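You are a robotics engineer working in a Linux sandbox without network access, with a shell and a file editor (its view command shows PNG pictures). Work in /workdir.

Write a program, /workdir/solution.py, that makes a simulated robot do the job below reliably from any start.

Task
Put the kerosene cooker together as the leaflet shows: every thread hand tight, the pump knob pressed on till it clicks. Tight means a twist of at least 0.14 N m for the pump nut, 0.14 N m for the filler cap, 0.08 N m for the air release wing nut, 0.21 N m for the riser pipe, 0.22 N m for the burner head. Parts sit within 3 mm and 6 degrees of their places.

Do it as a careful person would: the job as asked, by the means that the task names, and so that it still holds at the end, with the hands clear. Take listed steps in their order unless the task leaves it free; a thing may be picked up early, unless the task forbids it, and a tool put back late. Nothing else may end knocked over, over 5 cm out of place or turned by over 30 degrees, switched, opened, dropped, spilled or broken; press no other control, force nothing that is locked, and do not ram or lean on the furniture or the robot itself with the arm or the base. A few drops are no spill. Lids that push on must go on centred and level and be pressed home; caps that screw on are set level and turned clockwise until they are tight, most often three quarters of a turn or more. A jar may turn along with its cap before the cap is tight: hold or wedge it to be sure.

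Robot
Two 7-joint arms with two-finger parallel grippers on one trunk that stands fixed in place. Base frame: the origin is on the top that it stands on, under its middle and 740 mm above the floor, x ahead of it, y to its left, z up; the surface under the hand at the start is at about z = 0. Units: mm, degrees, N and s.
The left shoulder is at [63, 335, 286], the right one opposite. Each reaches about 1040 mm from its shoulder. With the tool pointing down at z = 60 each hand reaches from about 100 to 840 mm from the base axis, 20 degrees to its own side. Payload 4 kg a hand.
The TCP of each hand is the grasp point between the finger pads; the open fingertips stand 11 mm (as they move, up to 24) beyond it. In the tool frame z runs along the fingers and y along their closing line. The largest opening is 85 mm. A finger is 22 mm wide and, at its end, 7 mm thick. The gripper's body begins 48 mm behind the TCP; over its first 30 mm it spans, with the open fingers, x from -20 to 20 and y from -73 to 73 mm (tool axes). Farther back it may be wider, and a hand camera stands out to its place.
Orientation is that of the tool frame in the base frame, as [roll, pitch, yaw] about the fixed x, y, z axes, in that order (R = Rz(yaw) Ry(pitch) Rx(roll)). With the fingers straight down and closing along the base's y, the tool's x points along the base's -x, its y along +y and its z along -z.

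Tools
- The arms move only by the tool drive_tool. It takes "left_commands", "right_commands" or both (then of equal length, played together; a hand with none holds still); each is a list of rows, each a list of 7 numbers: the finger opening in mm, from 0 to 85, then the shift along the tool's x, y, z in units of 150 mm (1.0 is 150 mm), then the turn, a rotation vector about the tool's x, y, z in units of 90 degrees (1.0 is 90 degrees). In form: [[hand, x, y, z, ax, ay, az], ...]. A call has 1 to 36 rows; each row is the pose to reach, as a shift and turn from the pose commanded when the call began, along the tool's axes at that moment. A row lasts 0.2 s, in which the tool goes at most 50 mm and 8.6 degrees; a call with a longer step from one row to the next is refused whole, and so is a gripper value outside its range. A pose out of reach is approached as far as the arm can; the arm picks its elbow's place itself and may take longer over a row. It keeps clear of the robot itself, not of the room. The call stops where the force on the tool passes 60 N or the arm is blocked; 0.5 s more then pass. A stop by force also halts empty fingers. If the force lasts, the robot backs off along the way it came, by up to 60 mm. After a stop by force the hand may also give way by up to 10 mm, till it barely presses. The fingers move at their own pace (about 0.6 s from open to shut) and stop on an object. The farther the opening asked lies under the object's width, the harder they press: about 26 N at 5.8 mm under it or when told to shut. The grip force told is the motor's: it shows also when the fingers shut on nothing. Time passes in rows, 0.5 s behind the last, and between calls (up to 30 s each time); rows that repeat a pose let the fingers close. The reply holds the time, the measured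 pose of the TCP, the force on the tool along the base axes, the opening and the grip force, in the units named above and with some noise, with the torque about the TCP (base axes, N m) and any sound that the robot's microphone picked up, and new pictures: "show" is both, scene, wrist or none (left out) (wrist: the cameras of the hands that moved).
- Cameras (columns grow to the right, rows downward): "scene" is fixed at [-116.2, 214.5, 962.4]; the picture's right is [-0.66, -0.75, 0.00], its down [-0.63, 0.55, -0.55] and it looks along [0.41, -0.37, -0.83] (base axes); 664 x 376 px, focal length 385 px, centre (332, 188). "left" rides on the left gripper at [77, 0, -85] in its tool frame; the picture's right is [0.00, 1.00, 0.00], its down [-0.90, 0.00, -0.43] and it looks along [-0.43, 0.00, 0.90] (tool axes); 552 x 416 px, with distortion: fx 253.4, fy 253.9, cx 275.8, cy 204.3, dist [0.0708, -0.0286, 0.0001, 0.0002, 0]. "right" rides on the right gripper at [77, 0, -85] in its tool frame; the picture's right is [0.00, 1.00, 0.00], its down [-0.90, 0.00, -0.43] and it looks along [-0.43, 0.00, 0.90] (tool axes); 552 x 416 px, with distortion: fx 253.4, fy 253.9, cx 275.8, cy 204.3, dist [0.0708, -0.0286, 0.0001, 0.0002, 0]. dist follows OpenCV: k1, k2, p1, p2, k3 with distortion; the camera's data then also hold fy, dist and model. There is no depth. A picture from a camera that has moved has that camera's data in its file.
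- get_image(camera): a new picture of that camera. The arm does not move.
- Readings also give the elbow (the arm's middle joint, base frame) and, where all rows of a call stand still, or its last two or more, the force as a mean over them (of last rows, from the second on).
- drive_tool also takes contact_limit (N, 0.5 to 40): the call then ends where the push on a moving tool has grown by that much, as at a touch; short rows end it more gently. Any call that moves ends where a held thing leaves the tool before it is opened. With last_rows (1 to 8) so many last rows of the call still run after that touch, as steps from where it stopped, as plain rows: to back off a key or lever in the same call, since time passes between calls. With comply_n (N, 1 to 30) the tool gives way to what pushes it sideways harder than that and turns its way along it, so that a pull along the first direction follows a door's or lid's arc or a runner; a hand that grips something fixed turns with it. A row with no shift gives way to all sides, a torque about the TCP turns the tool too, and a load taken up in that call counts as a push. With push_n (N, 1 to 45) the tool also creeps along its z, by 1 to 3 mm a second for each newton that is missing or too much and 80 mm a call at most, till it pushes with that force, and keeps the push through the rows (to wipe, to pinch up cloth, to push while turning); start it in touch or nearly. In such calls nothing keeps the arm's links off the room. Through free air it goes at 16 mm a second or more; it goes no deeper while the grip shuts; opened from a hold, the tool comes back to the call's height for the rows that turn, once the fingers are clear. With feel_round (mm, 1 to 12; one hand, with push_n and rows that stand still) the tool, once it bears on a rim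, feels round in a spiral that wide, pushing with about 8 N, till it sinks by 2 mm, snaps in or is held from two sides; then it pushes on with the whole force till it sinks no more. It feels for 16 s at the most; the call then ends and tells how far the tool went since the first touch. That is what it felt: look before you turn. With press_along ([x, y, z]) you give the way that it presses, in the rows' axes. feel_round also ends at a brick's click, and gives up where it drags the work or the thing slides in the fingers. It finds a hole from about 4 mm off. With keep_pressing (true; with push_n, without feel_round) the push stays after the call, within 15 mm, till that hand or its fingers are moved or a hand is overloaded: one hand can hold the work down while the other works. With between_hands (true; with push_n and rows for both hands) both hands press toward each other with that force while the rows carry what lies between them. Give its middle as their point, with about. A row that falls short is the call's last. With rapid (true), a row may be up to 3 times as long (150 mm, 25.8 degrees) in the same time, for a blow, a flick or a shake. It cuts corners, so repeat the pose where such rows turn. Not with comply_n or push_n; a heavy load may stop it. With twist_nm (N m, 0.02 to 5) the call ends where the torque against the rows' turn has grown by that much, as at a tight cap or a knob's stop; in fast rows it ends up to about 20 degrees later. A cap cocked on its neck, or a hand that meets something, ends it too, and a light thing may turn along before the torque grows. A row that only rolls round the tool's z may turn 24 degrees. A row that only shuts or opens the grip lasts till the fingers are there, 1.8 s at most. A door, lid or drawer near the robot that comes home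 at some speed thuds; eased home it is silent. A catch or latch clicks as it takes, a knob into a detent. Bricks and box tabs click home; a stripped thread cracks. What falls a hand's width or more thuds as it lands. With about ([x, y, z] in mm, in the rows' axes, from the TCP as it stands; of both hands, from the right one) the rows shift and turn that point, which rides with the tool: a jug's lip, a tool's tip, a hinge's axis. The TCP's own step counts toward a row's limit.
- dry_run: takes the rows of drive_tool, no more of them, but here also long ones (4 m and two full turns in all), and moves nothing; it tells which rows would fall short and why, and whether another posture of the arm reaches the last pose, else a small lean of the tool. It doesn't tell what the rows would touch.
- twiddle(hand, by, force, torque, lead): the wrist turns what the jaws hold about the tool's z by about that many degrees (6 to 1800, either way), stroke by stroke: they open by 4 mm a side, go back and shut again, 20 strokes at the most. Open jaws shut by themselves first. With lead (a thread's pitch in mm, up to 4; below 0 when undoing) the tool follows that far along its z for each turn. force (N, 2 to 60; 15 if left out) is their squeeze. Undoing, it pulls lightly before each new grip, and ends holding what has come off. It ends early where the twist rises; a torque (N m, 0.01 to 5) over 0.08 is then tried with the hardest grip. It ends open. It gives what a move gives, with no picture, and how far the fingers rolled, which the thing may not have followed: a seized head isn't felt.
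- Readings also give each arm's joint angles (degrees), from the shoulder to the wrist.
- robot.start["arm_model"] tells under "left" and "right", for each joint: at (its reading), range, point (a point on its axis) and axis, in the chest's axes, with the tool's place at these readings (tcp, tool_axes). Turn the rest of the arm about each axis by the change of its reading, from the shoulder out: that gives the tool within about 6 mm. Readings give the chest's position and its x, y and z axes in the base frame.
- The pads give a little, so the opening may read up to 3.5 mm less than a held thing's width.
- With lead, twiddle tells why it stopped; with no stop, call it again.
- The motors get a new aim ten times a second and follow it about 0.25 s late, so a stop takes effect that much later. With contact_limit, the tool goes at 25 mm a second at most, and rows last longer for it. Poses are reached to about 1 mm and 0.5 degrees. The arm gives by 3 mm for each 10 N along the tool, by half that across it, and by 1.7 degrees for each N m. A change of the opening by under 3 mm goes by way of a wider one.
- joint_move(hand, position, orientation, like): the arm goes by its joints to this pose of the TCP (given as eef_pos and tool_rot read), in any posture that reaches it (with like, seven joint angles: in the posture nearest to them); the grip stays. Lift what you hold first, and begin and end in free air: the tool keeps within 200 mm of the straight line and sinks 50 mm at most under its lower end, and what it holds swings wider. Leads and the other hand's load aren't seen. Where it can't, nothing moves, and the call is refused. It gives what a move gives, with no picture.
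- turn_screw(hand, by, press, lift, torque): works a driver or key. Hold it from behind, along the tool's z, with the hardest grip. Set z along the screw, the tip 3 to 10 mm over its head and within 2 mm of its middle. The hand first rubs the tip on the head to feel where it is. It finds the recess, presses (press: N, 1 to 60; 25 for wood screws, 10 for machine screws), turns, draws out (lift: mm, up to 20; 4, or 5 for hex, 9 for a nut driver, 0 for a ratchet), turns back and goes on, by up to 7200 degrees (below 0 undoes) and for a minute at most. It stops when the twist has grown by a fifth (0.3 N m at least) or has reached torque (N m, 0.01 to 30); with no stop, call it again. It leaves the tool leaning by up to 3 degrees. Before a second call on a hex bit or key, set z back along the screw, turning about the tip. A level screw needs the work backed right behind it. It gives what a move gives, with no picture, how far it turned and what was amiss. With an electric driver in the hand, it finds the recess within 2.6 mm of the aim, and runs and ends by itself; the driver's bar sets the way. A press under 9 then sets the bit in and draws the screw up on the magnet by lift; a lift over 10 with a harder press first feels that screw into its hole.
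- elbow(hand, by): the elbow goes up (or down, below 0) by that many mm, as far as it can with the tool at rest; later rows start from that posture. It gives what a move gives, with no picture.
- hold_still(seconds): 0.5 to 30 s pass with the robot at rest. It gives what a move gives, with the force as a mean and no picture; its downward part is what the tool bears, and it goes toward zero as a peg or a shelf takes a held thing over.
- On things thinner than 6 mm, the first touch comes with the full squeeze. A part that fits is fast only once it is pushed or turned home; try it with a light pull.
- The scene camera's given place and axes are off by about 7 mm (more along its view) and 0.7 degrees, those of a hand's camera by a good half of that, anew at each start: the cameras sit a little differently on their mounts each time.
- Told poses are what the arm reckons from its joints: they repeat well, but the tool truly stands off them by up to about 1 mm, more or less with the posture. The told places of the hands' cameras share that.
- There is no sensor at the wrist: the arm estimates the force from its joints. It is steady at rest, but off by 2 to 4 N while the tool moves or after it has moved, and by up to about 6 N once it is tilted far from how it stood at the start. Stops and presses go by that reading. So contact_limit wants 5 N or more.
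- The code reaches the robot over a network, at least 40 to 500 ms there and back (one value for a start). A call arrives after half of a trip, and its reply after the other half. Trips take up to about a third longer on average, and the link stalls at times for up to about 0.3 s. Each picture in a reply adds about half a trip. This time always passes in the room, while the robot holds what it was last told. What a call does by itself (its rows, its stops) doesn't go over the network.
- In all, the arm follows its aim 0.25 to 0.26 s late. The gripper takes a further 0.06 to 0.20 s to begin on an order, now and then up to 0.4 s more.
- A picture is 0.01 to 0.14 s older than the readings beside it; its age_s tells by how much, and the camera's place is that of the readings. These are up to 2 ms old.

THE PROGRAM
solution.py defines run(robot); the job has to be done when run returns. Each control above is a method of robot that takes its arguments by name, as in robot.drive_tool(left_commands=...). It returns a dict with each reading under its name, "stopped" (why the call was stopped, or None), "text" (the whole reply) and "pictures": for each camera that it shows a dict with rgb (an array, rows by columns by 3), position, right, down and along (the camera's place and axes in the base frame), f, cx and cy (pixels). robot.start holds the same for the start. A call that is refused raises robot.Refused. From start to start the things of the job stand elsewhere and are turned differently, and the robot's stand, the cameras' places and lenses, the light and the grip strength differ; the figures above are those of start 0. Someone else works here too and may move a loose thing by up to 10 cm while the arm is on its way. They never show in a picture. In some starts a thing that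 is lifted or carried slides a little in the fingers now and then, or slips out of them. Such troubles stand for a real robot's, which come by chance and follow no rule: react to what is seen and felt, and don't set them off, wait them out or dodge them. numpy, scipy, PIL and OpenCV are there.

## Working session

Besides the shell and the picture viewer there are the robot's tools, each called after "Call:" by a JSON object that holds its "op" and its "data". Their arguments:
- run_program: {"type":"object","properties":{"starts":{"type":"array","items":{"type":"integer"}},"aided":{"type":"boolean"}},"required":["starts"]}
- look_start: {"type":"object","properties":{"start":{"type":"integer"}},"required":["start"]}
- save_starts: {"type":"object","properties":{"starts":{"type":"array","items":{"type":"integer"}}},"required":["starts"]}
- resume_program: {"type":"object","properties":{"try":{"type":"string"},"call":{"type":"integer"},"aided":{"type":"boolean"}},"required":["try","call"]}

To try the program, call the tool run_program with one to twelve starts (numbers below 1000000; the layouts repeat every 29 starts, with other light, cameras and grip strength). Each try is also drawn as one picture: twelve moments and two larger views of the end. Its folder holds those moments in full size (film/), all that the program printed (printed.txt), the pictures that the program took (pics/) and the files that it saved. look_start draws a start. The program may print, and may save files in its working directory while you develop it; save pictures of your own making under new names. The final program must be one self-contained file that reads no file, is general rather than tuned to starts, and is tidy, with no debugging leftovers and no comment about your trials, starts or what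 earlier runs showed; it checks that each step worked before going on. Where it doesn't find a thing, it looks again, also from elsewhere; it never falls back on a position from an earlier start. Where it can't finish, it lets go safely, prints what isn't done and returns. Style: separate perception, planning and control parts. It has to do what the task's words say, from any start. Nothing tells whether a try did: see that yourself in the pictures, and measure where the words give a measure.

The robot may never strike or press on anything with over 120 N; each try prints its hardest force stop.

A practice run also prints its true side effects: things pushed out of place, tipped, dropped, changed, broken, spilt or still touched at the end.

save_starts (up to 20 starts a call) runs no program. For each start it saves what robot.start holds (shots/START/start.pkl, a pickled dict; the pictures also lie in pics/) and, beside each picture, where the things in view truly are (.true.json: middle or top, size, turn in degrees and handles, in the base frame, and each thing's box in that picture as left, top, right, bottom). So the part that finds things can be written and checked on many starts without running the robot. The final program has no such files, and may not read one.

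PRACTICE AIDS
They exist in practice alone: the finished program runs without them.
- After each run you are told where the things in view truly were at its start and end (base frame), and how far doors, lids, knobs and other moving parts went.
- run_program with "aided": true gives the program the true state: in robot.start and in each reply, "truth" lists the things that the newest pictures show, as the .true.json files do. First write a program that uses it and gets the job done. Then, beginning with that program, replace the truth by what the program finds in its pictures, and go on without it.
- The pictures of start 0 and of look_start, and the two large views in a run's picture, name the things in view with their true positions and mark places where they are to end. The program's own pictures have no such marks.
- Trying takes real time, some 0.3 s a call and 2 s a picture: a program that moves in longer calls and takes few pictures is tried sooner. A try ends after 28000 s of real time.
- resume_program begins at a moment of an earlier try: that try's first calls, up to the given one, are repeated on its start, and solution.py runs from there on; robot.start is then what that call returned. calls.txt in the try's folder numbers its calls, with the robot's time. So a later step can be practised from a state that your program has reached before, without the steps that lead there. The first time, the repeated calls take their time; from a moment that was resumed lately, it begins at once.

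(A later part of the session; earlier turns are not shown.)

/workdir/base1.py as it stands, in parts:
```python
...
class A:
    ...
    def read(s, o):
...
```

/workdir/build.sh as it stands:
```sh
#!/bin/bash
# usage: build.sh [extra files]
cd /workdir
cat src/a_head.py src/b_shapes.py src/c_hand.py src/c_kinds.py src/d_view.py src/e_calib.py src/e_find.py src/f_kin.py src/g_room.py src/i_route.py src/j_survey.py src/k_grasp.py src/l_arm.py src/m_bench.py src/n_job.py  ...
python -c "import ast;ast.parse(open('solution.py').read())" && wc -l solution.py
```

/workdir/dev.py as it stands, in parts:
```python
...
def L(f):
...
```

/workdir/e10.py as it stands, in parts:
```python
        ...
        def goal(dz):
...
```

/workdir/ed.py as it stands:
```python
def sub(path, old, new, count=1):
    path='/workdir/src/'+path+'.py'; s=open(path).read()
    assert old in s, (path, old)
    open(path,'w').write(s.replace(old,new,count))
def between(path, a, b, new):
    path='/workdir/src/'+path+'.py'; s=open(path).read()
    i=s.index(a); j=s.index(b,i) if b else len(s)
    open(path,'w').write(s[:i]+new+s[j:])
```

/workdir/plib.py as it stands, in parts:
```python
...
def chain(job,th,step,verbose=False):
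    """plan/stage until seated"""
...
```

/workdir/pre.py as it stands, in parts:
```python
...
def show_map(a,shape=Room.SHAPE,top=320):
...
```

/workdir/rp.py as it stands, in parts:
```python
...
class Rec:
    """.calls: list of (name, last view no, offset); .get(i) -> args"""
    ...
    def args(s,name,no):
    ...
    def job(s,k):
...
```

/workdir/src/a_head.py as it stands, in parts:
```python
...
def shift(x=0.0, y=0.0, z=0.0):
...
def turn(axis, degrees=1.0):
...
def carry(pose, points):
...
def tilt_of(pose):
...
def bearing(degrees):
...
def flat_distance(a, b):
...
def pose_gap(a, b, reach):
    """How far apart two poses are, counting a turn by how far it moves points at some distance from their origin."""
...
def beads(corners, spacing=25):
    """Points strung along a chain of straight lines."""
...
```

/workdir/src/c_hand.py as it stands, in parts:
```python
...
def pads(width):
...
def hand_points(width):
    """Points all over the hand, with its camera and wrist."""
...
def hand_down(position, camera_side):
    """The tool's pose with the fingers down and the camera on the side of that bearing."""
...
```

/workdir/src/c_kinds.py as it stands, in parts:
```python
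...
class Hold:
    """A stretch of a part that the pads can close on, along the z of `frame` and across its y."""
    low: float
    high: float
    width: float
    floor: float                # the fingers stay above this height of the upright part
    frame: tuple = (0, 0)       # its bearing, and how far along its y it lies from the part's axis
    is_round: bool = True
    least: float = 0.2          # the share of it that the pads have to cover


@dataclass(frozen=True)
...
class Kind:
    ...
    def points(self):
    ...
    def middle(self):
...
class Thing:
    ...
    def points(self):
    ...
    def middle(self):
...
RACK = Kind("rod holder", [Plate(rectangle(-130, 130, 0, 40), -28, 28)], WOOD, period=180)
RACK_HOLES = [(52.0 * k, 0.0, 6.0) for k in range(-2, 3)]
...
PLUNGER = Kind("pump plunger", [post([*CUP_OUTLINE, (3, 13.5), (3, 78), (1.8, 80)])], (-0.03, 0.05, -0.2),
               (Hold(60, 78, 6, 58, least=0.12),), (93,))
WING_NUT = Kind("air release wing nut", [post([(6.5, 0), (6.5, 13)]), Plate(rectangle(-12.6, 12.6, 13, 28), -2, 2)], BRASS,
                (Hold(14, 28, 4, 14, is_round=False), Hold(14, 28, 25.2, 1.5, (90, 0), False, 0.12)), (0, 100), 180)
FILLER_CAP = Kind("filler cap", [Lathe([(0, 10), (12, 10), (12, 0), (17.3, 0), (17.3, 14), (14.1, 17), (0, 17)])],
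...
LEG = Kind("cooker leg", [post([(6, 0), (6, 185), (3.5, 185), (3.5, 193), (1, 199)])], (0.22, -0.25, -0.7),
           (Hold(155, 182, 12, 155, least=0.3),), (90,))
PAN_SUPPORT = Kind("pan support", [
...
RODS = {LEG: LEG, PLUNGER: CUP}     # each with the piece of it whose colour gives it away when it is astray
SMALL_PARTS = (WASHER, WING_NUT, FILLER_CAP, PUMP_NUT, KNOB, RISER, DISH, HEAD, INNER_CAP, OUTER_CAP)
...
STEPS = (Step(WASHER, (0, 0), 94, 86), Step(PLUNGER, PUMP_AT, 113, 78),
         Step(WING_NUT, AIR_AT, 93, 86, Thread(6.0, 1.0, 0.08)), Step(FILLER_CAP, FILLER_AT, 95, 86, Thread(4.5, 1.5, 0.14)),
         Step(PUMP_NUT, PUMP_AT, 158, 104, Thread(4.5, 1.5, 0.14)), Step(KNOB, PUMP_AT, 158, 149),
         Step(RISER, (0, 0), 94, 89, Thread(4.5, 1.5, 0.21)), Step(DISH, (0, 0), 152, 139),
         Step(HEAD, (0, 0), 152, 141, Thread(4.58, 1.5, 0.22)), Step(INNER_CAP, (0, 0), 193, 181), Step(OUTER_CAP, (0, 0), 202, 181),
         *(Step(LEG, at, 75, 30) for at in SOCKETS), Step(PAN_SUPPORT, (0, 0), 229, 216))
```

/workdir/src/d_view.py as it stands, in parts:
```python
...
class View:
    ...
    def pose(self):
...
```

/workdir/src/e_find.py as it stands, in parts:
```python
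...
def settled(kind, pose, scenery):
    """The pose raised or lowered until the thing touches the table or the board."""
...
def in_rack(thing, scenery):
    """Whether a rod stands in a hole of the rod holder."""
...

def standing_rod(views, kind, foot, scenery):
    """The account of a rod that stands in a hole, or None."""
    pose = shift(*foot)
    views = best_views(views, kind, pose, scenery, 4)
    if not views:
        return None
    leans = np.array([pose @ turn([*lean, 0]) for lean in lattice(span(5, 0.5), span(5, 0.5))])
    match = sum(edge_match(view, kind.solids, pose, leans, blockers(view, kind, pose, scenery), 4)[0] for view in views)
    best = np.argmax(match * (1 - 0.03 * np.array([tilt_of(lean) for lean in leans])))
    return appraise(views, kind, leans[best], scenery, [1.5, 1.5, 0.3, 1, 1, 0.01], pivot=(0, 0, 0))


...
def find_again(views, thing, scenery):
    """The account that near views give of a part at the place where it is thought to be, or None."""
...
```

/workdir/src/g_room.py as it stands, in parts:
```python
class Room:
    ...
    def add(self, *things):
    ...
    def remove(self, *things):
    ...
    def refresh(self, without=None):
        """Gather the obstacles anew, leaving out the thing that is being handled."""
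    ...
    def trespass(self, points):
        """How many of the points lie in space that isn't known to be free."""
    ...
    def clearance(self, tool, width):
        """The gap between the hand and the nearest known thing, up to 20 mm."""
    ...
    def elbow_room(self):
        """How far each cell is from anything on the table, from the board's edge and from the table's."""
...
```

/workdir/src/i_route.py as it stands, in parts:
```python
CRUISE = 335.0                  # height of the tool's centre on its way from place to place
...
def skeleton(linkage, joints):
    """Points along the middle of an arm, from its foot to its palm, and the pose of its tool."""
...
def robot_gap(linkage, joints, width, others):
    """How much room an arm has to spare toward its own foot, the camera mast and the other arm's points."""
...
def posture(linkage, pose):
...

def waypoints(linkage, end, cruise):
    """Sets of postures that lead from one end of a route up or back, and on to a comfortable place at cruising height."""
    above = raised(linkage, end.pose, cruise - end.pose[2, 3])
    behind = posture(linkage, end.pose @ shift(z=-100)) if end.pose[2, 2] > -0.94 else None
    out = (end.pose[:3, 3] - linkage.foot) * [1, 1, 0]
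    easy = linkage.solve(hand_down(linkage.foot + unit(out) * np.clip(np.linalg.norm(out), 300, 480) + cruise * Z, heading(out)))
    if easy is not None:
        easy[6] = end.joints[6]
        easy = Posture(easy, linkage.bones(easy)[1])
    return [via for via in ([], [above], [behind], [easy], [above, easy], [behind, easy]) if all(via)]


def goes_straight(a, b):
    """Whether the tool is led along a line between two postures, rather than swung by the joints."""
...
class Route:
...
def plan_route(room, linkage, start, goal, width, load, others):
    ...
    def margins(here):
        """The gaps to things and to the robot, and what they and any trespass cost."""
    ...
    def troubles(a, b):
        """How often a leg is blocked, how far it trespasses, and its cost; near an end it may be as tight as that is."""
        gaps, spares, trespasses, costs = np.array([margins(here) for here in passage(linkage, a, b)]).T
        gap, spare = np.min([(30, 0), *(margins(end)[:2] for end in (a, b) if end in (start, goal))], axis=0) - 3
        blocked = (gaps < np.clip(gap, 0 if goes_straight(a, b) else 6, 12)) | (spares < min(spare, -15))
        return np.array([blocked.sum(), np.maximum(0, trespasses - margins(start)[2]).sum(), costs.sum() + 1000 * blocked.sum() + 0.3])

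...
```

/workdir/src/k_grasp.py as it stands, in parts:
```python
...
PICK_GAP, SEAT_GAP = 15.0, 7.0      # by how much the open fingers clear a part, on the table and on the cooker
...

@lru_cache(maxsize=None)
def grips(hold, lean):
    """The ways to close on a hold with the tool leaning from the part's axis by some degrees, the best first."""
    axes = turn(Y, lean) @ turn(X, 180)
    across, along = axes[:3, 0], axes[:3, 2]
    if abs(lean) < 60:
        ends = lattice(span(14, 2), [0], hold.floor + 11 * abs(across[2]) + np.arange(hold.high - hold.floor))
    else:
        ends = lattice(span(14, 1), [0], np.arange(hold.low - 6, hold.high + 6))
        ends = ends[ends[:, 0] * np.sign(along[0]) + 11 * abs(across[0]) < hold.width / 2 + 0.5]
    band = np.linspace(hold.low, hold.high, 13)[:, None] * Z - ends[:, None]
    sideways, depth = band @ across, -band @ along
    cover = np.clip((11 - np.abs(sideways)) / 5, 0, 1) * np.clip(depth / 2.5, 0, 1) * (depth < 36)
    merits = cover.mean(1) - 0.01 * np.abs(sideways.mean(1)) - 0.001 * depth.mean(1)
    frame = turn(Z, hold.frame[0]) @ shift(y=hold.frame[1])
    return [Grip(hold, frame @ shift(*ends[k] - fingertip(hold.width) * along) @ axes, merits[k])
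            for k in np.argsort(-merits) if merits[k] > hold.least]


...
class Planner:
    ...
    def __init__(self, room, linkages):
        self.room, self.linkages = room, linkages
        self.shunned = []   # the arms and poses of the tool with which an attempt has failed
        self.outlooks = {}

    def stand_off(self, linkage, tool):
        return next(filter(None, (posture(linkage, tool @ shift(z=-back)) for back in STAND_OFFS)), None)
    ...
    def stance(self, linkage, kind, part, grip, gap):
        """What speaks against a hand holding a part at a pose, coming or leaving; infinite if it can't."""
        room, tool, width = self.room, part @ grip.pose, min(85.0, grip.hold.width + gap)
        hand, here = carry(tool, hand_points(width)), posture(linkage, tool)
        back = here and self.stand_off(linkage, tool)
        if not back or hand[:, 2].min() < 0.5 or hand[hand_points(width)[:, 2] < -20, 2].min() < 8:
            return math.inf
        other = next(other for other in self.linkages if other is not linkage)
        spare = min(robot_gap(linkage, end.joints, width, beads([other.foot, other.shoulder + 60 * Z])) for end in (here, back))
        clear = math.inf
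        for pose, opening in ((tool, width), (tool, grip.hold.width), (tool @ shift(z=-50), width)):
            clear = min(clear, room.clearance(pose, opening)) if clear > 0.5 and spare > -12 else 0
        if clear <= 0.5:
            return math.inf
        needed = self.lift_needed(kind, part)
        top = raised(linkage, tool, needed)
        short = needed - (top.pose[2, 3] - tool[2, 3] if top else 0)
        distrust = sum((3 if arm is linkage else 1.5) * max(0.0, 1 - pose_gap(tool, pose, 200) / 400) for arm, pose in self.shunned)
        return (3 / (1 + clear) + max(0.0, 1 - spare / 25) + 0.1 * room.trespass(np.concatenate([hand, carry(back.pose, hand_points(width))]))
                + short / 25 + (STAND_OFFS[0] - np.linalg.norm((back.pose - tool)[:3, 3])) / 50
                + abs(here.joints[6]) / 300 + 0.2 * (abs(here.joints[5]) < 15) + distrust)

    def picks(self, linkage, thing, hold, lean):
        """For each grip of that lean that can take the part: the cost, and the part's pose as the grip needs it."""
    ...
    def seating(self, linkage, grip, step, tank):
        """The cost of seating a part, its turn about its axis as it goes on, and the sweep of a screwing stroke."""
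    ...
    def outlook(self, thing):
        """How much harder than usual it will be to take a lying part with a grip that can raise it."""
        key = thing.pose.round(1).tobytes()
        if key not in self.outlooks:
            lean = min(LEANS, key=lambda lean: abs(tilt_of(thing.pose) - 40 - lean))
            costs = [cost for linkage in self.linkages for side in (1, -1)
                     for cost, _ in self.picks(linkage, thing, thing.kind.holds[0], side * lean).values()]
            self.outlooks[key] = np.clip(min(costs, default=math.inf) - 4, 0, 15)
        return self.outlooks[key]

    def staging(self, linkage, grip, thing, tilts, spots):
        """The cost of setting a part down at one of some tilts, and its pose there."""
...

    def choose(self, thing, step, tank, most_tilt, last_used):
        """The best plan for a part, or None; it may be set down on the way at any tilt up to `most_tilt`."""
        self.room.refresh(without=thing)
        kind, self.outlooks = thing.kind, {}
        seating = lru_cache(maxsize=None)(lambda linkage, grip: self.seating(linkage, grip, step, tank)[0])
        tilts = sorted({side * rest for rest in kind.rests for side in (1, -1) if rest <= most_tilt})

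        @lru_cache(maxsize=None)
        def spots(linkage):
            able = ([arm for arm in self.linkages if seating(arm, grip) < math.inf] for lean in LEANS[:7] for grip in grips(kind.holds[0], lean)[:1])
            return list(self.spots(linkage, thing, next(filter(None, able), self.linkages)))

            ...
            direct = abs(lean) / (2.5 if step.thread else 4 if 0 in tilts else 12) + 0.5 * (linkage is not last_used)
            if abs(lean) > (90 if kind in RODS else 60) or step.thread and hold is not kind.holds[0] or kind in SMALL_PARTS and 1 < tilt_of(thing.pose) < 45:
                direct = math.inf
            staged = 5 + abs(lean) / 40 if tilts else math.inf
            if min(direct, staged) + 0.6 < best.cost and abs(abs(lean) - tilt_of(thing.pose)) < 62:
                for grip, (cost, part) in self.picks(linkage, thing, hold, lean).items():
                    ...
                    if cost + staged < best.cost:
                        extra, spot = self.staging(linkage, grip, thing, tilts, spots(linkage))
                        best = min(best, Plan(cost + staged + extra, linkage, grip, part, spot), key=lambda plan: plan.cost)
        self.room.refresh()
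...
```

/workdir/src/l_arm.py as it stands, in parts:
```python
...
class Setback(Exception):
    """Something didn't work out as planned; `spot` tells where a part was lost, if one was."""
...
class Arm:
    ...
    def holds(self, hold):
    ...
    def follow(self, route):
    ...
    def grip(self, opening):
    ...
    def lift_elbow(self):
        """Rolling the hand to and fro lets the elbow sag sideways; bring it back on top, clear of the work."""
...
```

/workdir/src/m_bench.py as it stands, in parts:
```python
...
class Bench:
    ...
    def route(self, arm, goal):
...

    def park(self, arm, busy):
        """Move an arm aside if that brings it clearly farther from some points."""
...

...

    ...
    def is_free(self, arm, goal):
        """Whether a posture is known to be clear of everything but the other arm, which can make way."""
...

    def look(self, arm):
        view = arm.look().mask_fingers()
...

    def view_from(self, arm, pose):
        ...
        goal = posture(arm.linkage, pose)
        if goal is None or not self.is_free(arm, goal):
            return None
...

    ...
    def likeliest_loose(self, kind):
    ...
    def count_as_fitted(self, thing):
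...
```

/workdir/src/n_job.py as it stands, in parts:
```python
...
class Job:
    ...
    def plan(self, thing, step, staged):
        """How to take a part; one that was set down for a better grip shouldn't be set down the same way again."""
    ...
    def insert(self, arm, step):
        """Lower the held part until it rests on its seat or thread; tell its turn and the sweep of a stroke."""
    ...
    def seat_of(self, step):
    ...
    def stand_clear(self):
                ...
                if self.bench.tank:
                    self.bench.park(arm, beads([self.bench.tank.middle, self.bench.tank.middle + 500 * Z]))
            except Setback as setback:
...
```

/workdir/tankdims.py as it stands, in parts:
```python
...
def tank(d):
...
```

```bash
cd /workdir; ./build.sh trace.py; cat pre.py | head -30; cat > t10.py <<'EOF'
exec(open('rp.py').read())
R=Rec('022_start53'); job=R.job(4); b=job.bench; L,Rr=b.arms
print(L.joints,L.aim[:3,3],Rr.joints,Rr.aim[:3,3],L.opening)
step=STEPS[4]; th=b.likeliest_loose(step.kind); print(th.middle)
p=job.plan(th,step,False); goal=job.planner.stand_off(L.linkage,p.part@p.grip.pose); print(goal.joints,goal.pose[:3,3])
print(open('runs/022_start53/calls.txt').read().splitlines()[205:214])
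EOF
python t10.py | cut -c1-1500
```

```text
2584 solution.py
for _f in ['a_head','b_shapes','c_hand','c_kinds','d_view','e_calib','e_find','f_kin','g_room','i_route','j_survey','k_grasp','l_arm','m_bench','n_job']: exec(open(f'src/{_f}.py').read())
exec(open('dev.py').read())
np.set_printoptions(precision=2,suppress=True,linewidth=170)
def load(run):
    S=pickle.load(open(f'runs/{run}/shots.pkl','rb')); lenses={}; out=[]
    for s in S:
        p=dict(s['picture'])
        if p['rgb'].ndim<3: p['rgb']=cv2.imdecode(p['rgb'],1)
        lens=lenses.setdefault(s['side'],Lens(s['mount']))
        v=View(p,lens,s['tool'],s['width']).mask_fingers(); v.tag=s['tag']; v.side=s['side']; v.truth=s['truth']; out.append(v)
    for h,l in lenses.items(): l.learn_table([v for v in out if v.side==h and v.tag=='first'] or [v for v in out if v.side==h])
    return out
def show_map(a,shape=Room.SHAPE,top=320):
    im=cv2.applyColorMap(np.clip(a.reshape(shape)/top*255,0,255).astype(np.uint8),cv2.COLORMAP_TURBO)
    return cv2.resize(im[::-1,::-1],None,fx=2,fy=2,interpolation=cv2.INTER_NEAREST)

KINDS={k.name:k for k in globals().copy().values() if isinstance(k,Kind)}; KINDS['cooker tank']=TANK
def truths(vs):
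    T={}
    for v in vs:
        for t in v.truth or []:
            if t['name'] in KINDS: T[(t['name'],tuple(t['centre']))]=t
    return list(T.values())
def verdict(th,T):
    if th is None: return 'NONE'
    c=[t for t in T if KINDS[t['name']] is th.kind]
    if not c: return f'{th.kind.name[:9]} q{th.quality:.2f} ?'
    t=min(c,key=lambda t:flat_distance(t['centre'],th.middle)); d=np.linalg.norm(th.middle-t['centre']); dt=tilt_of(th.pose)-t['tilt']
    dy=wrapped(heading(th.pose[:3,0])-t['yaw']+(90 if th.kind is BOARD else 0),th.kind.period) if th.kind.period else 0
    return f"{th.kind.name[-9:]} q{th.quality:.2f} d{d:.0f}"+(f' TILT{tilt_of(th.pose):.0f}/{t["tilt"]}' if t['tilt'] or abs(dt)>3 else '')+(f' yaw{dy:.0f}' if abs(dy)>1.5 else '')
[-91.6  15.2  -2.   83.4   0.6  81.6  -0.2] [ 60.1 749.9 335. ] [ 27.6  61.7 -70.7  68.   56.5  84.5  78.8] [390.2 147.  157.4] 31.2
[ 313.52 -336.73    7.56]
[ 69.19  71.45   0.    16.56  -0.    91.98 -24.18] [ 313.52 -336.73  121.21]
['206 617.6 s drive_tool', '207 618.8 s drive_tool', '208 620.1 s drive_tool', '209 620.9 s drive_tool', '210 623.6 s drive_tool', '211 626.1 s elbow', '212 632.1 s joint_move']
```

```bash
cd /workdir; cat >> t10.py <<'EOF'
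Rr.joints=np.array([27.6,30,0,80,0,70,78.8]); g=posture(Rr.linkage,shift(z=335-157.4)@Rr.aim); Rr.joints,Rr.aim=g.joints,g.pose
way=np.linspace(L.joints,goal.joints,5); busy=np.concatenate([skeleton(L.linkage,j)[0][14:] for j in way])
arm=Rr
def crowding(joints): return np.sum(np.maximum(0, 1 - cdist(skeleton(arm.linkage, joints)[0][14:], busy).min(1) / 330) ** 2)
print('now',crowding(arm.joints)); outward=np.sign(arm.linkage.foot[1])
for out in (300,420):
  for side in range(-45,106,15):
    g=posture(arm.linkage,hand_down(arm.linkage.foot + out * bearing(outward * side) + CRUISE * Z, outward * side))
    if g:
        r=b.route(arm,g); keep=arm.joints; arm.joints=g.joints; r2=b.route(L,goal); arm.joints=keep
        print(out,side,g.pose[:3,3],'free',b.is_free(arm,g),'crowd %.1f'%crowding(g.joints),r.blocked,r.trespass,'then',r2.blocked,r2.trespass)
cv2.imwrite('t1.png',show_map(b.room.heights,top=700))
EOF
python t10.py | cut -c1-200 | tail -24
```

```text
['206 617.6 s drive_tool', '207 618.8 s drive_tool', '208 620.1 s drive_tool', '209 620.9 s drive_tool', '210 623.6 s drive_tool', '211 626.1 s elbow', '212 632.1 s joint_move']
now 14.84079074849623
300 -45 [ 272.23 -117.97  335.  ] free True crowd 6.4 False 0.0 then True 1344.0
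300 -30 [ 319.91 -180.1   335.  ] free True crowd 5.9 False 0.0 then True 1344.0
300 -15 [ 349.88 -252.45  335.  ] free True crowd 5.9 False 0.0 then False 0.0
300 0 [ 360.1 -330.1  335. ] free True crowd 6.5 False 0.0 then False 0.0
300 15 [ 349.88 -407.75  335.  ] free False crowd 5.4 False 267.0 then False 0.0
300 30 [ 319.91 -480.1   335.  ] free False crowd 3.4 False 2655.0 then False 0.0
300 45 [ 272.23 -542.23  335.  ] free False crowd 1.7 False 5887.0 then False 0.0
300 60 [ 210.1  -589.91  335.  ] free False crowd 0.9 False 8982.0 then False 0.0
300 75 [ 137.75 -619.88  335.  ] free False crowd 0.8 False 11922.0 then False 0.0
300 90 [  60.1 -630.1  335. ] free False crowd 0.8 False 14740.0 then False 0.0
300 105 [ -17.55 -619.88  335.  ] free False crowd 0.8 False 17524.0 then False 0.0
420 -45 [357.08 -33.12 335.  ] free True crowd 5.0 False 0.0 then True 1344.0
420 -30 [ 423.83 -120.1   335.  ] free True crowd 4.1 False 0.0 then True 1344.0
420 -15 [ 465.79 -221.4   335.  ] free True crowd 4.0 False 0.0 then True 1344.0
420 0 [ 480.1 -330.1  335. ] free True crowd 4.4 False 0.0 then False 0.0
420 15 [ 465.79 -438.8   335.  ] free False crowd 3.7 False 581.0 then False 0.0
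420 30 [ 423.83 -540.1   335.  ] free False crowd 2.3 False 3595.0 then False 0.0
420 45 [ 357.08 -627.08  335.  ] free False crowd 1.3 False 6639.0 then False 0.0
420 60 [ 270.1  -693.83  335.  ] free False crowd 0.9 False 9611.0 then False 0.0
420 75 [ 168.8  -735.79  335.  ] free False crowd 0.7 False 12465.0 then False 0.0
420 90 [  60.1 -750.1  335. ] free False crowd 0.6 False 15276.0 then False 0.0
420 105 [ -48.6  -735.79  335.  ] free False crowd 0.4 False 18028.0 then False 0.0
```

View /workdir/t1.png

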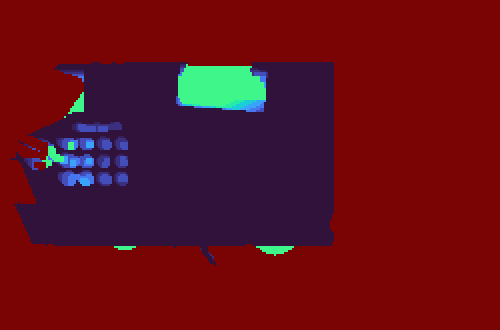

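```bash
cd /workdir; ls runs/022_start53 runs/022_start53/film | head -30; head -20 runs/022_start53/log.txt | cut -c1-150
```

```text
runs/022_start53:
calls.txt
film
film.png
log.txt
pics
printed.txt
rec.pkl
solution.py

runs/022_start53/film:
00_0s.png
01_25s.png
02_61s.png
03_93s.png
04_120s.png
05_156s.png
06_197s.png
07_272s.png
08_344s.png
09_433s.png
10_511s.png
11_632s.png
   0.0 #0 pid 14172 /workdir/runs/022_start53 23:53:49
  24.7 #15   went right [ 475.1 -109.4  315. ] 1 tres 0.0 [28. 22.  1. 77. -0. 81. 80.]
  35.8 #18   went right [190.1  27.  315. ] 1 tres 0.0 [ 70.  10.   1.  93.  -0.  76. -79.]
  39.4 #20   went right [554.6 -67.2 315. ] 1 tres 0.0 [ 28.  36.   0.  54.  -0.  90. -80.]
  52.6 #22   went right [ 603.5 -194.6  315. ] 1 tres 0.0 [ 13.  36.  -1.  55.   0.  89. 150.]
  61.0 #24   went left [516.1 216.2 315. ] 1 tres 0.0 [12. 22. -3. 77.  1. 81. 79.]
  63.1 #26   large tank q0.49 n2258 [338.  153.2  56.5] t0.0 3.2s
  69.6 #27   went left [275.6 523.9 315. ] 1 tres 0.0 [-33.  -2.   9. 107.   0.  75.  80.]
  83.6 #30   went left [  -5.3 -135.5  315. ] 2 tres 0.0 [  97.   22.   -2.   77.    1.   80. -150.]
 101.2 #33   went left [ 90.4 618.3 315. ] 2 tres 0.0 [-76.  -2.   8. 107.   0.  75. 150.]
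 105.8 #35   went left [603.5 465.4 315. ] 1 tres 0.0 [-15.  36.  -2.  55.   1.  89. 149.]
 119.8 #38   went left [ 19.7 617.1 315. ] 2 tres 0.0 [-83.  -2.  15. 108.   1.  75. -81.]
 126.7 #41   went left [603.5 194.4 315. ] 2 tres 0.0 [ 14.  36.  -0.  55.   0.  89. -80.]
 135.9 #43   went right [ 480.1 -330.1  335. ] 1 tres 0.0 [ 1. 15.  2. 84. -0. 81.  0.]
 140.2 #44   went left [ 90.4  41.5 315. ] 1 tres 0.0 [  73.   -2.  -10.  107.   -0.   75. -149.]
 141.0 #45   large rts board q0.67 n1067 [ 330.1 -126.3    4. ] t0.0 1.0s
 141.0 #45   large od holder q0.60 n600 [192.  426.7  20. ] t0.0 1.0s
 141.0 #45   rods ['p plunger q0.37 n139 [220.  325.2  46. ] t1.7', 'ooker leg q0.52 n188 [206.1 375.7 105.5] t0.2', 'ooker leg q0.42 n189 [191.6 425.
 141.0 #45   large n support q0.60 n2795 [448.6 421.9  11. ] t0.0 1.5s
 148.0 #46   went left [338.  153.2 175. ] 1 tres 0.0 [  33.   13.    1.  119.   -0.   48. -119.]
```

```bash
cd /workdir; cat > /tmp/e2.py <<'EOF'
import sys; sys.path.insert(0,'/workdir')
from ed import *
sub('i_route','''def waypoints(''','''def column(linkage):
    """Points of the part of an arm that can't make way."""
    return beads([linkage.foot, linkage.foot + 600 * Z])


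def is_free(room, linkage, goal, other):
    """Whether a posture is known to be clear of everything, once the other arm has made way."""
    return (room.trespass(carry(goal.pose, hand_points(85.0)) - 10 * Z) == 0 and room.clearance(goal.pose, 85.0) > 15
            and robot_gap(linkage, goal.joints, 85.0, column(other)) > 10)


def parkings(room, linkage, other):
    """The postures in which an arm can wait, those turned farthest from the other arm first."""
    sides = np.sign(linkage.foot[1]) * np.arange(105, -46, -15)
    goals = (posture(linkage, hand_down(linkage.foot + out * bearing(side) + CRUISE * Z, side)) for side in sides for out in (420, 300))
    return [goal for goal in goals if goal and is_free(room, linkage, goal, other)]


def waypoints(''')
sub('i_route','''        gap, spare = np.min([(30, 0), *(margins(end)[:2] for end in (a, b) if end in (start, goal))], axis=0) - 3
        blocked = (gaps < np.clip(gap, 0 if goes_straight(a, b) else 6, 12)) | (spares < min(spare, -15))
''','''        gap = min((margins(end)[0] for end in (a, b) if end in (start, goal)), default=30) - 3
        blocked = (gaps < np.clip(gap, 0 if goes_straight(a, b) else 6, 12)) | (spares < min(margins(start)[1] - 3, -15))
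''')
between('m_bench','    def park(self, arm, busy):','    def look(self, arm):','''    def park(self, arm, goals):
        """Bring an arm to the first of some postures to which it has a safe way."""
        for goal in goals[:6]:
            route = self.route(arm, goal)
            if not route.blocked and route.trespass < 10:
                return arm.follow(route)

    def make_way(self, arm, busy):
        """Move an arm aside if that brings it clearly farther from some points."""
        def crowding(joints):
            return np.sum(np.maximum(0, 1 - cdist(skeleton(arm.linkage, joints)[0][14:], busy).min(1) / 330) ** 2)

        arm.lift_elbow()
        wanted = 0.7 * crowding(arm.joints) - 0.1
        goals = [goal for goal in parkings(self.room, arm.linkage, self.partner(arm).linkage) if crowding(goal.joints) < wanted]
        self.park(arm, sorted(goals, key=lambda goal: crowding(goal.joints) + abs(goal.joints[0] - arm.joints[0]) / 300))

    def travel(self, arm, pose, daring=True):
        """Bring a tool to a pose, with the other arm out of the way; only a daring move may graze what no picture showed."""
        goal, partner = posture(arm.linkage, pose), self.partner(arm)
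        if goal is None:
            raise Setback(f"the {arm.side} arm can't reach the place")
        arm.lift_elbow()
        way = np.linspace(arm.joints, goal.joints, 5)
        self.make_way(partner, np.concatenate([skeleton(arm.linkage, joints)[0][14:] for joints in way]))
        route = self.route(arm, goal)
        if route.blocked and daring:
            self.park(partner, parkings(self.room, partner.linkage, arm.linkage))
            route = self.route(arm, goal)
        if route.blocked or route.trespass > 10 and not daring:
            raise Setback(f"the {arm.side} arm has no free way")
        arm.follow(route)

''')
sub('m_bench','not self.is_free(arm, goal):','not is_free(self.room, arm.linkage, goal, self.partner(arm).linkage):')
sub('n_job','self.bench.park(arm, beads','self.bench.make_way(arm, beads')
sub('k_grasp','''        other = next(other for other in self.linkages if other is not linkage)
        spare = min(robot_gap(linkage, end.joints, width, beads([other.foot, other.shoulder + 60 * Z])) for end in (here, back))
        clear = math.inf
''','''        clear, spare = math.inf, -math.inf
        for others in self.made_way[linkage]:
            spare = max(spare, min(robot_gap(linkage, end.joints, width, others) for end in (here, back))) if spare < 25 else spare
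''')
sub('k_grasp','''        distrust = sum((3 if arm is linkage else 1.5) * max(0.0, 1 - pose_gap(tool, pose, 200) / 400) for arm, pose in self.shunned)
''','''        distrust = sum(1.5 * max(0.0, 1 - pose_gap(tool, pose, radius) / 400)
                       for arm, pose in self.shunned for radius in ((200, 0) if arm is linkage else (200,)))
''')
sub('k_grasp','''        self.outlooks = {}

''','''        self.made_way = {}  # for each arm, points of the other in some postures in which that can wait
        self.outlooks = {}

''')
sub('k_grasp','''        kind, self.outlooks = thing.kind, {}
''','''        kind, self.outlooks = thing.kind, {}
        for linkage, other in itertools.permutations(self.linkages):
            self.made_way[linkage] = [skeleton(other, goal.joints)[0] for goal in parkings(self.room, other, linkage)[::7]] or [column(other)]
''')
EOF
python /tmp/e2.py; cat > t10.py <<'EOF'
exec(open('plib.py').read())
R=Rec('022_start53'); job=R.job(4); b=job.bench; job.planner.made_way={}
for step in STEPS[4:]:
    th=b.likeliest_loose(step.kind); b.room.remove(th)
    print(step.kind.name,th.middle,chain(job,th,step)); b.room.add(Thing(step.kind,job.seat_of(step)))
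EOF
python t10.py | cut -c1-200 | tail -24
```

```text
pump nut [ 313.52 -336.73    7.56] (np.float64(3.456592664786437), ' L3.5 1s')
pump knob [ 205.37 -335.25   12.55] (np.float64(13.805120087843788), ' L13.8^122>(326,499,t90) L9.4^42>(320,510,t0) L1.0 29s')
riser pipe [ 373.57 -191.99   39.64] (np.float64(3.939072699361711), ' R3.9 2s')
priming dish [ 257.13 -137.68   14.28] (np.float64(2.374923844967525), ' R2.4 1s')
burner head [ 510.41 -100.2    19.96] (np.float64(9.037408100457963), ' L9.0^58>(450,-80,t0) R1.2 10s')
inner burner cap [509.11  47.6   10.43] (np.float64(2.4554448952216217), ' R2.5 1s')
outer burner cap [  68.42 -104.92   14.55] (np.float64(3.6433966507617086), ' L3.6 1s')
cooker leg [163.61 526.54 105.52] (np.float64(1.1416805781851171), ' L1.1 1s')
cooker leg [260.65  95.57 129.48] (np.float64(0.5943006546668335), ' R0.6 1s')
cooker leg [396.57  77.03 129.48] (np.float64(1.0980475105475183), ' L1.1 1s')
cooker leg [415.11 212.95 129.48] (np.float64(1.099912659629188), ' L1.1 1s')
pan support [449.24 421.01  11.  ] (np.float64(0.9411497847716686), ' L0.9 0s')
```

```bash
cd /workdir; cat > /tmp/e3.py <<'EOF'
import sys; sys.path.insert(0,'/workdir')
from ed import *
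sub('c_kinds','''    least: float = 0.2          # the share of it that the pads have to cover
''','''    least: float = 0.2          # the share of it that the pads have to cover
    mounts: bool = True         # whether the part can be mounted by it, or only be moved about
''')
sub('c_kinds','(90, 0), False, 0.12))','(90, 0), False, 0.12, False))')
sub('c_kinds','''(Hold(155, 182, 12, 155, least=0.3),), (90,))''','''tuple(Hold(low, low + 27, 12, low, least=0.3, mounts=low == 155) for low in (155, 85, 120, 50, 15)), (90,))''')
sub('k_grasp','''if abs(lean) > (90 if kind in RODS else 60) or step.thread and hold is not kind.holds[0] or kind in SMALL_PARTS''','''if abs(lean) > (90 if kind is PLUNGER else 60) or not hold.mounts or kind in SMALL_PARTS''')
EOF
python /tmp/e3.py; cat t9.py; cat > t11.py <<'EOF'
exec(open('plib.py').read())
for run,st,no in (('022_start36',13,115),('022_start34',11,28)):
    R=Rec(run); job=R.job(st); job.planner.made_way={}; views,th,sc=R.args('find_again',no); th=find_again(views,th,sc)
    print(run,th.middle,tilt_of(th.pose),chain(job,th,STEPS[st]))
EOF
python t11.py
```

```text
exec(open('plib.py').read())
ims=[]
for run,st,no in (('022_start36',13,115),('022_start34',11,28)):
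    R=Rec(run); job=R.job(st); b=job.bench; room=b.room
    vs,th,sc=R.args('find_again',no); th=find_again(vs,th,sc); room.things=list(sc); room.add(th); print(th.pose[:3,3],carry(th.pose,(0,0,199)))
    ims.append(draw(vs[-1],[th.body],z=1))
    room.refresh(without=th)
    for lean in (-90,90,-75,75,50,-50,42,-42):
        for l in job.planner.linkages:
            print(lean,[round(c,1) for c,_ in job.planner.picks(l,th,LEG.holds[0],lean).values()],end='; ')
    print()
cv2.imwrite('t1.png',grid(ims,2))
022_start36 [ 460.32 -157.56    8.62] 91.32921578032317 (np.float64(14.586231116457512), ' R14.6^-90>(280,-530,t90) R6.9^-58 21s')
022_start34 [293.62 -86.08   5.92] 89.73541376284506 (999, ' L27.5^90>(640,216,t90) R27.6^90>(500,196,t90) L27.5^-90>(540,44,t90) R27.6^-90>(600,24,t90) L27.5^90>(640,216,t90) LOOP 102s')
```

```bash
cd /workdir; cat > t11.py <<'EOF'
exec(open('plib.py').read())
for run,st,no in (('022_start34',11,28),):
    R=Rec(run); job=R.job(st); pl=job.planner; pl.made_way={}; views,th,sc=R.args('find_again',no); th=find_again(views,th,sc); room=job.bench.room
    room.add(th); t0=time.time(); p=job.plan(th,STEPS[st],False); print(time.time()-t0,p.cost,p.spot, len(pl.outlooks), sorted(pl.outlooks.values())[:10])
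    room.refresh(without=th)
    t2=Thing(LEG,p.spot)
    for lean in (50,-50,58,-58,42,-42):
        for l in pl.linkages: print(lean,len(grips(LEG.holds[0],lean)),[round(c,1) for c,_ in pl.picks(l,t2,LEG.holds[0],lean).values()],end='; ')
    print(job.bench.tank.middle)
    cv2.imwrite('t1.png',np.hstack([show_map(room.heights,top=700),show_map(room.elbow_room(),top=200)]))
EOF
python t11.py
```

```text
17.848947763442993 27.524514099462614 [[  0.    -0.87  -0.5  639.75]
 [  0.     0.5   -0.87 216.17]
 [  1.     0.     0.     6.  ]
 [  0.     0.     0.     1.  ]] 124 [np.float64(15.0), np.float64(15.0), np.float64(15.0), np.float64(15.0), np.float64(15.0), np.float64(15.0), np.float64(15.0), np.float64(15.0), np.float64(15.0), np.float64(15.0)]
50 78 []; 50 78 []; -50 78 []; -50 78 []; 58 76 []; 58 76 []; -58 76 []; -58 76 []; 42 85 []; 42 85 []; -42 85 []; -42 85 []; [ 362.34 -261.42   56.5 ]
```

View /workdir/t1.png

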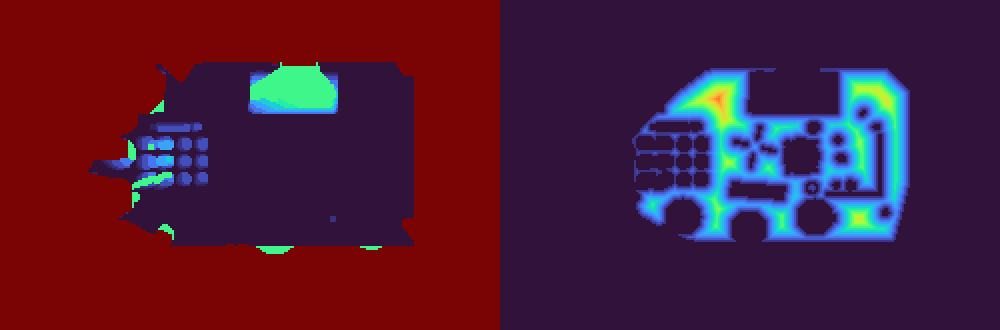

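```bash
cd /workdir; cat > t11.py <<'EOF'
exec(open('plib.py').read())
R=Rec('022_start34'); job=R.job(11); pl=job.planner; room=job.bench.room
for linkage, other in itertools.permutations(pl.linkages): pl.__dict__.setdefault('made_way',{})[linkage]=[column(other)]
for xy in ((600,330),(500,196),(150,-560)):
  for spin in range(0,360,45):
    t2=Thing(LEG,settled(LEG,shift(*xy)@turn(Z,spin)@turn(Y,90)@shift(*-LEG.middle),room.things))
    print(xy,spin,[[round(float(c),1) for s in (1,-1) for c,_ in pl.picks(l,t2,LEG.holds[0],s*lean).values()] for lean in (42,50,58) for l in pl.linkages])
for lean in (42,50,58):
  ways=grips(LEG.holds[0],lean); part=turn(Y,-90)
  for part in (shift(z=6)@turn(Y,-90),shift(z=6)@turn(Y,90)):
    print(lean,[(round(g.merit,2),round(carry(part@g.pose,np.concatenate([pad.corners for pad in pads(12)]))[:,2].min(),1)) for g in ways if carry(part@g.pose,np.concatenate([pad.corners for pad in pads(12)]))[:,2].min()>0.9][:3])
EOF
python t11.py; grep -h "plan\|lifted" runs/022_start{34,40}/log.txt | cut -c1-160 | head -30
```

```text
(600, 330) 0 [[], [], [], [], [], []]
(600, 330) 45 [[], [], [], [], [], []]
(600, 330) 90 [[], [], [], [], [], []]
(600, 330) 135 [[], [], [], [], [], []]
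(600, 330) 180 [[], [], [], [], [], []]
(600, 330) 225 [[], [], [], [], [], []]
(600, 330) 270 [[], [], [], [], [], []]
(600, 330) 315 [[], [], [], [], [], []]
(500, 196) 0 [[], [], [], [], [], []]
(500, 196) 45 [[], [], [], [], [], []]
(500, 196) 90 [[], [], [], [], [], []]
(500, 196) 135 [[], [], [], [], [], []]
(500, 196) 180 [[], [], [], [], [], []]
(500, 196) 225 [[], [], [], [], [], []]
(500, 196) 270 [[], [], [], [], [], []]
(500, 196) 315 [[], [], [], [], [], []]
(150, -560) 0 [[], [], [], [], [], []]
(150, -560) 45 [[], [], [], [], [], []]
(150, -560) 90 [[], [], [], [], [], []]
(150, -560) 135 [[], [], [], [], [], []]
(150, -560) 180 [[], [], [], [25.3], [], [18.1]]
(150, -560) 225 [[], [], [], [], [], [4.4, 4.6]]
(150, -560) 270 [[], [], [], [], [], []]
(150, -560) 315 [[], [], [], [], [], []]
42 []
42 []
50 []
50 []
58 []
58 []
 197.8 #58   plan ('L', np.float64(1.1), 'lean 0', None) 0.5s
 249.2 #67   lifted 12.0 21.3 [ -0.2  -0.  178.7]
 285.4 #80   plan None 0.4s
 285.4 #80 SETBACK there is no way to take it [293.6 -86.1   5.9] plan<take
 310.8 #88   plan None 0.4s
 310.8 #88 SETBACK there is no way to take it [294.  -86.1   5.9] plan<take
 336.9 #96   plan None 0.3s
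 336.9 #96 SETBACK there is no way to take it [294.  -86.3   5.7] plan<take
 362.4 #104   plan None 0.4s
 362.4 #104 SETBACK there is no way to take it [293.9 -86.    5.8] plan<take
 388.0 #112   plan None 0.3s
 388.0 #112 SETBACK there is no way to take it [293.9 -86.1   5.4] plan<take
 413.3 #120   plan None 0.3s
 413.3 #120 SETBACK there is no way to take it [294.  -86.2   6.1] plan<take
 438.2 #128   plan None 0.3s
 438.2 #128 SETBACK there is no way to take it [293.9 -86.    5.9] plan<take
 463.0 #136   plan None 0.3s
 463.0 #136 SETBACK there is no way to take it [294.  -86.1   5.9] plan<take
 487.8 #144   plan None 0.3s
 487.8 #144 SETBACK there is no way to take it [293.9 -85.9   6. ] plan<take
 487.8 #144   plan ('L', np.float64(0.6), 'lean 0', None) 0.2s
 503.1 #152   lifted 12.0 21.9 [  1.1  -0.  179. ]
 519.9 #161   plan ('R', np.float64(1.1), 'lean 0', None) 0.4s
 546.4 #172   lifted 11.7 23.0 [ -0.7  -0.  179.4]
 588.1 #185   plan None 0.5s
 588.1 #185 SETBACK there is no way to take it [293.  -99.8   6. ] plan<take
 618.7 #193   plan None 0.5s
 618.7 #193 SETBACK there is no way to take it [294.8 -86.    5.9] plan<take
 217.6 #68   plan ('L', np.float64(1.8), 'lean 8', None) 0.6s
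 273.3 #78   lifted 5.9 37.8 [-9.7 -0.  82.7]
```

```bash
cd /workdir; cat > /tmp/e3.py <<'EOF'
import sys; sys.path.insert(0,'/workdir')
from ed import *
sub('c_kinds','''    mounts: bool = True         # whether the part can be mounted by it, or only be moved about
''','''    leans: tuple = (0, 60)      # the least lean of the tool from the part's axis, and the most with which it can mount the part
''')
sub('c_kinds','(90, 0), False, 0.12, False))','(90, 0), False, 0.12, (0, -1)))')
sub('c_kinds','''tuple(Hold(low, low + 27, 12, low, least=0.3, mounts=low == 155) for low in (155, 85, 120, 50, 15)), (90,))''','''(Hold(155, 182, 12, 155, least=0.3), Hold(86, 113, 12, 86, least=0.3, leans=(70, 90)),
            *(Hold(low, low + 27, 12, low, least=0.3, leans=(70, -1)) for low in (120, 52, 18))), (90,))''')
sub('c_kinds','(Hold(60, 78, 6, 58, least=0.12),)','(Hold(60, 78, 6, 58, least=0.12, leans=(0, 90)),)')
sub('k_grasp','''if abs(lean) > (90 if kind is PLUNGER else 60) or not hold.mounts or kind in SMALL_PARTS''','''if abs(lean) > hold.leans[1] or kind in SMALL_PARTS''')
sub('k_grasp','''if min(direct, staged) + 0.6 < best.cost and abs(abs(lean) - tilt_of(thing.pose)) < 62:''','''if min(direct, staged) + 0.6 < best.cost and abs(abs(lean) - tilt_of(thing.pose)) < 62 and abs(lean) >= hold.leans[0]:''')
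EOF
python /tmp/e3.py; ls -d runs/02[012]_start* | tr '\n' ' '; cat > t11.py <<'EOF'
exec(open('plib.py').read())
for run in sys.argv[1:]:
    try: R=Rec(run); job=R.job(11)
    except Exception as e: print(run,'-',repr(e)[:50]); continue
    pl=job.planner; room=job.bench.room; pl.made_way={}
    for linkage, other in itertools.permutations(pl.linkages): pl.made_way[linkage]=[skeleton(other, goal.joints)[0] for goal in parkings(room, other, linkage)[::7]] or [column(other)]
    out=[]
    for step in STEPS[11:15]:
        leg=job.bench.likeliest_loose(LEG); room.remove(leg)
        out.append([round(float(min(pl.seating(l,grips(LEG.holds[1],s*90)[0],step,job.bench.tank.pose)[0] for s in (1,-1))),1) for l in pl.linkages])
        job.bench.count_as_fitted(Thing(LEG,job.seat_of(step)))
    print(run,job.bench.tank.middle[:2],out)
EOF
python t11.py $(ls -d runs/02[02]_start* | cut -c6-)
```

```text
runs/020_start1 runs/020_start10 runs/020_start11 runs/020_start12 runs/020_start16 runs/020_start17 runs/020_start2 runs/020_start25 runs/020_start5 runs/020_start6 runs/020_start7 runs/020_start8 runs/021_start0 runs/022_start32 runs/022_start34 runs/022_start35 runs/022_start36 runs/022_start40 runs/022_start42 runs/022_start44 runs/022_start48 runs/022_start49 runs/022_start51 runs/022_start53 runs/022_start56 020_start1 - KeyError(11)
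020_start10 - KeyError(11)
020_start11 [ 368.41 -265.18] [[0.3, 8.8], [0.2, 6.1], [0.2, 6.8], [inf, 7.7]]
020_start12 [351.77 -52.45] [[9.7, 0.2], [0.2, 0.2], [0.3, inf], [inf, 0.2]]
020_start16 [ 319.5  -111.41] [[0.2, inf], [0.2, inf], [inf, 0.1], [6.2, 0.2]]
020_start17 [319.49  -1.44] [[0.3, 0.2], [0.3, 0.6], [0.4, inf], [inf, 0.2]]
020_start2 [ 342.31 -286.15] [[0.8, 0.1], [0.1, 0.3], [0.2, 2.3], [inf, 0.2]]
020_start25 [ 355.82 -441.15] [[0.1, 0.2], [inf, 0.3], [inf, 0.2], [0.2, 0.2]]
020_start5 [ 362.53 -261.03] [[0.2, 0.3], [0.2, inf], [inf, 1.4], [inf, 0.4]]
020_start6 - KeyError(11)
020_start7 [ 380.7  -272.45] [[0.2, 2.5], [1.0, 0.1], [inf, 0.2], [0.2, 0.9]]
020_start8 [272.58 -92.16] [[inf, inf], [inf, 0.2], [0.2, 0.2], [0.3, inf]]
022_start32 - KeyError(11)
022_start34 [ 362.34 -261.42] [[0.2, 0.3], [0.2, inf], [inf, 0.8], [inf, 0.4]]
022_start35 - KeyError(11)
022_start36 [ 378.32 -273.29] [[0.2, 1.5], [inf, 0.1], [inf, 0.2], [0.1, 0.3]]
022_start40 [ 368.94 -264.83] [[0.3, 1.2], [0.2, 0.1], [0.2, 0.8], [inf, 0.2]]
022_start42 [ 243.12 -151.4 ] [[0.2, inf], [inf, 24.8], [inf, 0.1], [0.2, 0.2]]
022_start44 [ 397.49 -120.68] [[0.8, 0.2], [0.2, 0.6], [0.3, inf], [inf, 0.2]]
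022_start48 [423.39 -41.45] [[0.3, inf], [0.2, 6.4], [inf, 0.2], [9.9, 0.2]]
022_start49 [397.41  38.04] [[0.3, inf], [0.3, 0.9], [inf, 0.1], [30.3, 0.2]]
022_start51 [ 362.25 -225.18] [[inf, 0.1], [0.4, 0.2], [0.3, 0.4], [0.2, inf]]
022_start53 - KeyError(11)
022_start56 - KeyError(11)
```

```bash
cd /workdir; cat > /tmp/e3.py <<'EOF'
import sys; sys.path.insert(0,'/workdir')
from ed import *
sub('c_kinds','''    leans: tuple = (0, 60)      # the least lean of the tool from the part's axis, and the most with which it can mount the part
''','''    steepest: float = 60        # the most that the tool may lean from the part's axis to mount it; below 0 if it can't
    is_end: bool = True         # if not, the hand can only come square to the part
''')
sub('c_kinds','(90, 0), False, 0.12, (0, -1)))','(90, 0), False, 0.12, -1))')
sub('c_kinds','''Hold(86, 113, 12, 86, least=0.3, leans=(70, 90)),
            *(Hold(low, low + 27, 12, low, least=0.3, leans=(70, -1)) for low in (120, 52, 18))), (90,))''','''Hold(86, 113, 12, 86, least=0.3, steepest=90, is_end=False),
            *(Hold(low, low + 27, 12, low, least=0.3, steepest=-1, is_end=False) for low in (120, 52, 18))), (90,))''')
sub('c_kinds','least=0.12, leans=(0, 90))','least=0.12, steepest=90)')
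sub('k_grasp','''abs(lean) > hold.leans[1] or''','''abs(lean) > hold.steepest or''')
sub('k_grasp',''' and abs(lean) >= hold.leans[0]:''',''':''')
sub('k_grasp','''for k in np.argsort(-merits) if merits[k] > hold.least]''','''for k in np.argsort(-merits) if merits[k] > hold.least and (hold.is_end or abs(lean) == 90)]''')
sub('k_grasp','''            costs = [cost for linkage in self.linkages for side in (1, -1)
                     for cost, _ in self.picks(linkage, thing, thing.kind.holds[0], side * lean).values()]
''','''            costs = [cost for linkage, hold, side in itertools.product(self.linkages, thing.kind.holds, (1, -1)) if hold.steepest > 0
                     for cost, _ in self.picks(linkage, thing, hold, side * (lean if hold.is_end else 90)).values()]
''')
sub('k_grasp','''    def choose(self''','''    def stowing(self, linkage, grip, kind, holes):
        """The cost of standing a rod in one of some holes, and its pose there."""
        parts = [shift(*hole) @ turn(Z, spin) for hole in holes for spin in range(0, 360, 15)]
        return min(((2 + self.stance(linkage, kind, part, grip, SEAT_GAP), part) for part in parts),
                   key=lambda entry: entry[0], default=(math.inf, None))

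    def choose(self''')
sub('k_grasp','''        @lru_cache(maxsize=None)
        def spots(linkage):''','''        holes = free_holes(self.room.things) if kind in RODS and not in_rack(thing, self.room.things) else []

        @lru_cache(maxsize=None)
        def spots(linkage):''')
sub('k_grasp','''if rest <= most_tilt})

''','''if rest <= most_tilt})
''')
sub('k_grasp','''staged = 5 + abs(lean) / 40 if tilts else math.inf''','''staged = 5 + abs(lean) / 40 if tilts or holes else math.inf''')
sub('k_grasp','''                        extra, spot = self.staging(linkage, grip, thing, tilts, spots(linkage))
''','''                        extra, spot = min(self.staging(linkage, grip, thing, tilts, spots(linkage)),
                                          self.stowing(linkage, grip, kind, holes if direct < math.inf else []), key=lambda entry: entry[0])
''')
sub('e_find','''def standing_rod(''','''def free_holes(scenery):
    """The feet of the holes of the rod holder in which nothing is known to stand."""
    return [foot for rack in scenery if rack.kind is RACK for foot in carry(rack.pose, RACK_HOLES)
            if all(flat_distance(thing.pose[:3, 3], foot) > 20 for thing in scenery if thing.kind in RODS)]


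def standing_rod(''')
EOF
python /tmp/e3.py; sed -n '/def choose/,$p' src/k_grasp.py; cat > t11.py <<'EOF'
exec(open('plib.py').read())
for run,st,no in (('022_start36',13,115),('022_start34',11,28)):
    R=Rec(run); job=R.job(st); job.planner.made_way={}; views,th,sc=R.args('find_again',no); th=find_again(views,th,sc); job.bench.room.things=list(sc)
    print(run,th.middle,tilt_of(th.pose),chain(job,th,STEPS[st]))
EOF
python t11.py
```

```text
    def choose(self, thing, step, tank, most_tilt, last_used):
        """The best plan for a part, or None; it may be set down on the way at any tilt up to `most_tilt`."""
        self.room.refresh(without=thing)
        kind, self.outlooks = thing.kind, {}
        for linkage, other in itertools.permutations(self.linkages):
            self.made_way[linkage] = [skeleton(other, goal.joints)[0] for goal in parkings(self.room, other, linkage)[::7]] or [column(other)]
        seating = lru_cache(maxsize=None)(lambda linkage, grip: self.seating(linkage, grip, step, tank)[0])
        tilts = sorted({side * rest for rest in kind.rests for side in (1, -1) if rest <= most_tilt})
        holes = free_holes(self.room.things) if kind in RODS and not in_rack(thing, self.room.things) else []

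        @lru_cache(maxsize=None)
        def spots(linkage):
            able = ([arm for arm in self.linkages if seating(arm, grip) < math.inf] for lean in LEANS[:7] for grip in grips(kind.holds[0], lean)[:1])
            return list(self.spots(linkage, thing, next(filter(None, able), self.linkages)))

        best = Plan(math.inf, None, None, None)
        for lean, hold, linkage in itertools.product(LEANS, kind.holds, self.linkages):
            direct = abs(lean) / (2.5 if step.thread else 4 if 0 in tilts else 12) + 0.5 * (linkage is not last_used)
            if abs(lean) > hold.steepest or kind in SMALL_PARTS and 1 < tilt_of(thing.pose) < 45:
                direct = math.inf
            staged = 5 + abs(lean) / 40 if tilts or holes else math.inf
            if min(direct, staged) + 0.6 < best.cost and abs(abs(lean) - tilt_of(thing.pose)) < 62:
                for grip, (cost, part) in self.picks(linkage, thing, hold, lean).items():
                    if cost + direct < best.cost:
                        best = min(best, Plan(cost + direct + seating(linkage, grip), linkage, grip, part), key=lambda plan: plan.cost)
                    if cost + staged < best.cost:
                        extra, spot = min(self.staging(linkage, grip, thing, tilts, spots(linkage)),
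                                          self.stowing(linkage, grip, kind, holes if direct < math.inf else []), key=lambda entry: entry[0])
                        best = min(best, Plan(cost + staged + extra, linkage, grip, part, spot), key=lambda plan: plan.cost)
        self.room.refresh()
        return best if best.cost < math.inf else None
022_start36 [ 460.32 -157.56    8.62] 91.32921578032317 (np.float64(9.66362408305861), ' R9.7^90 7s')
022_start34 [293.62 -86.08   5.92] 89.73541376284506 (np.float64(9.965584773970601), ' L10.0^90 6s')
```

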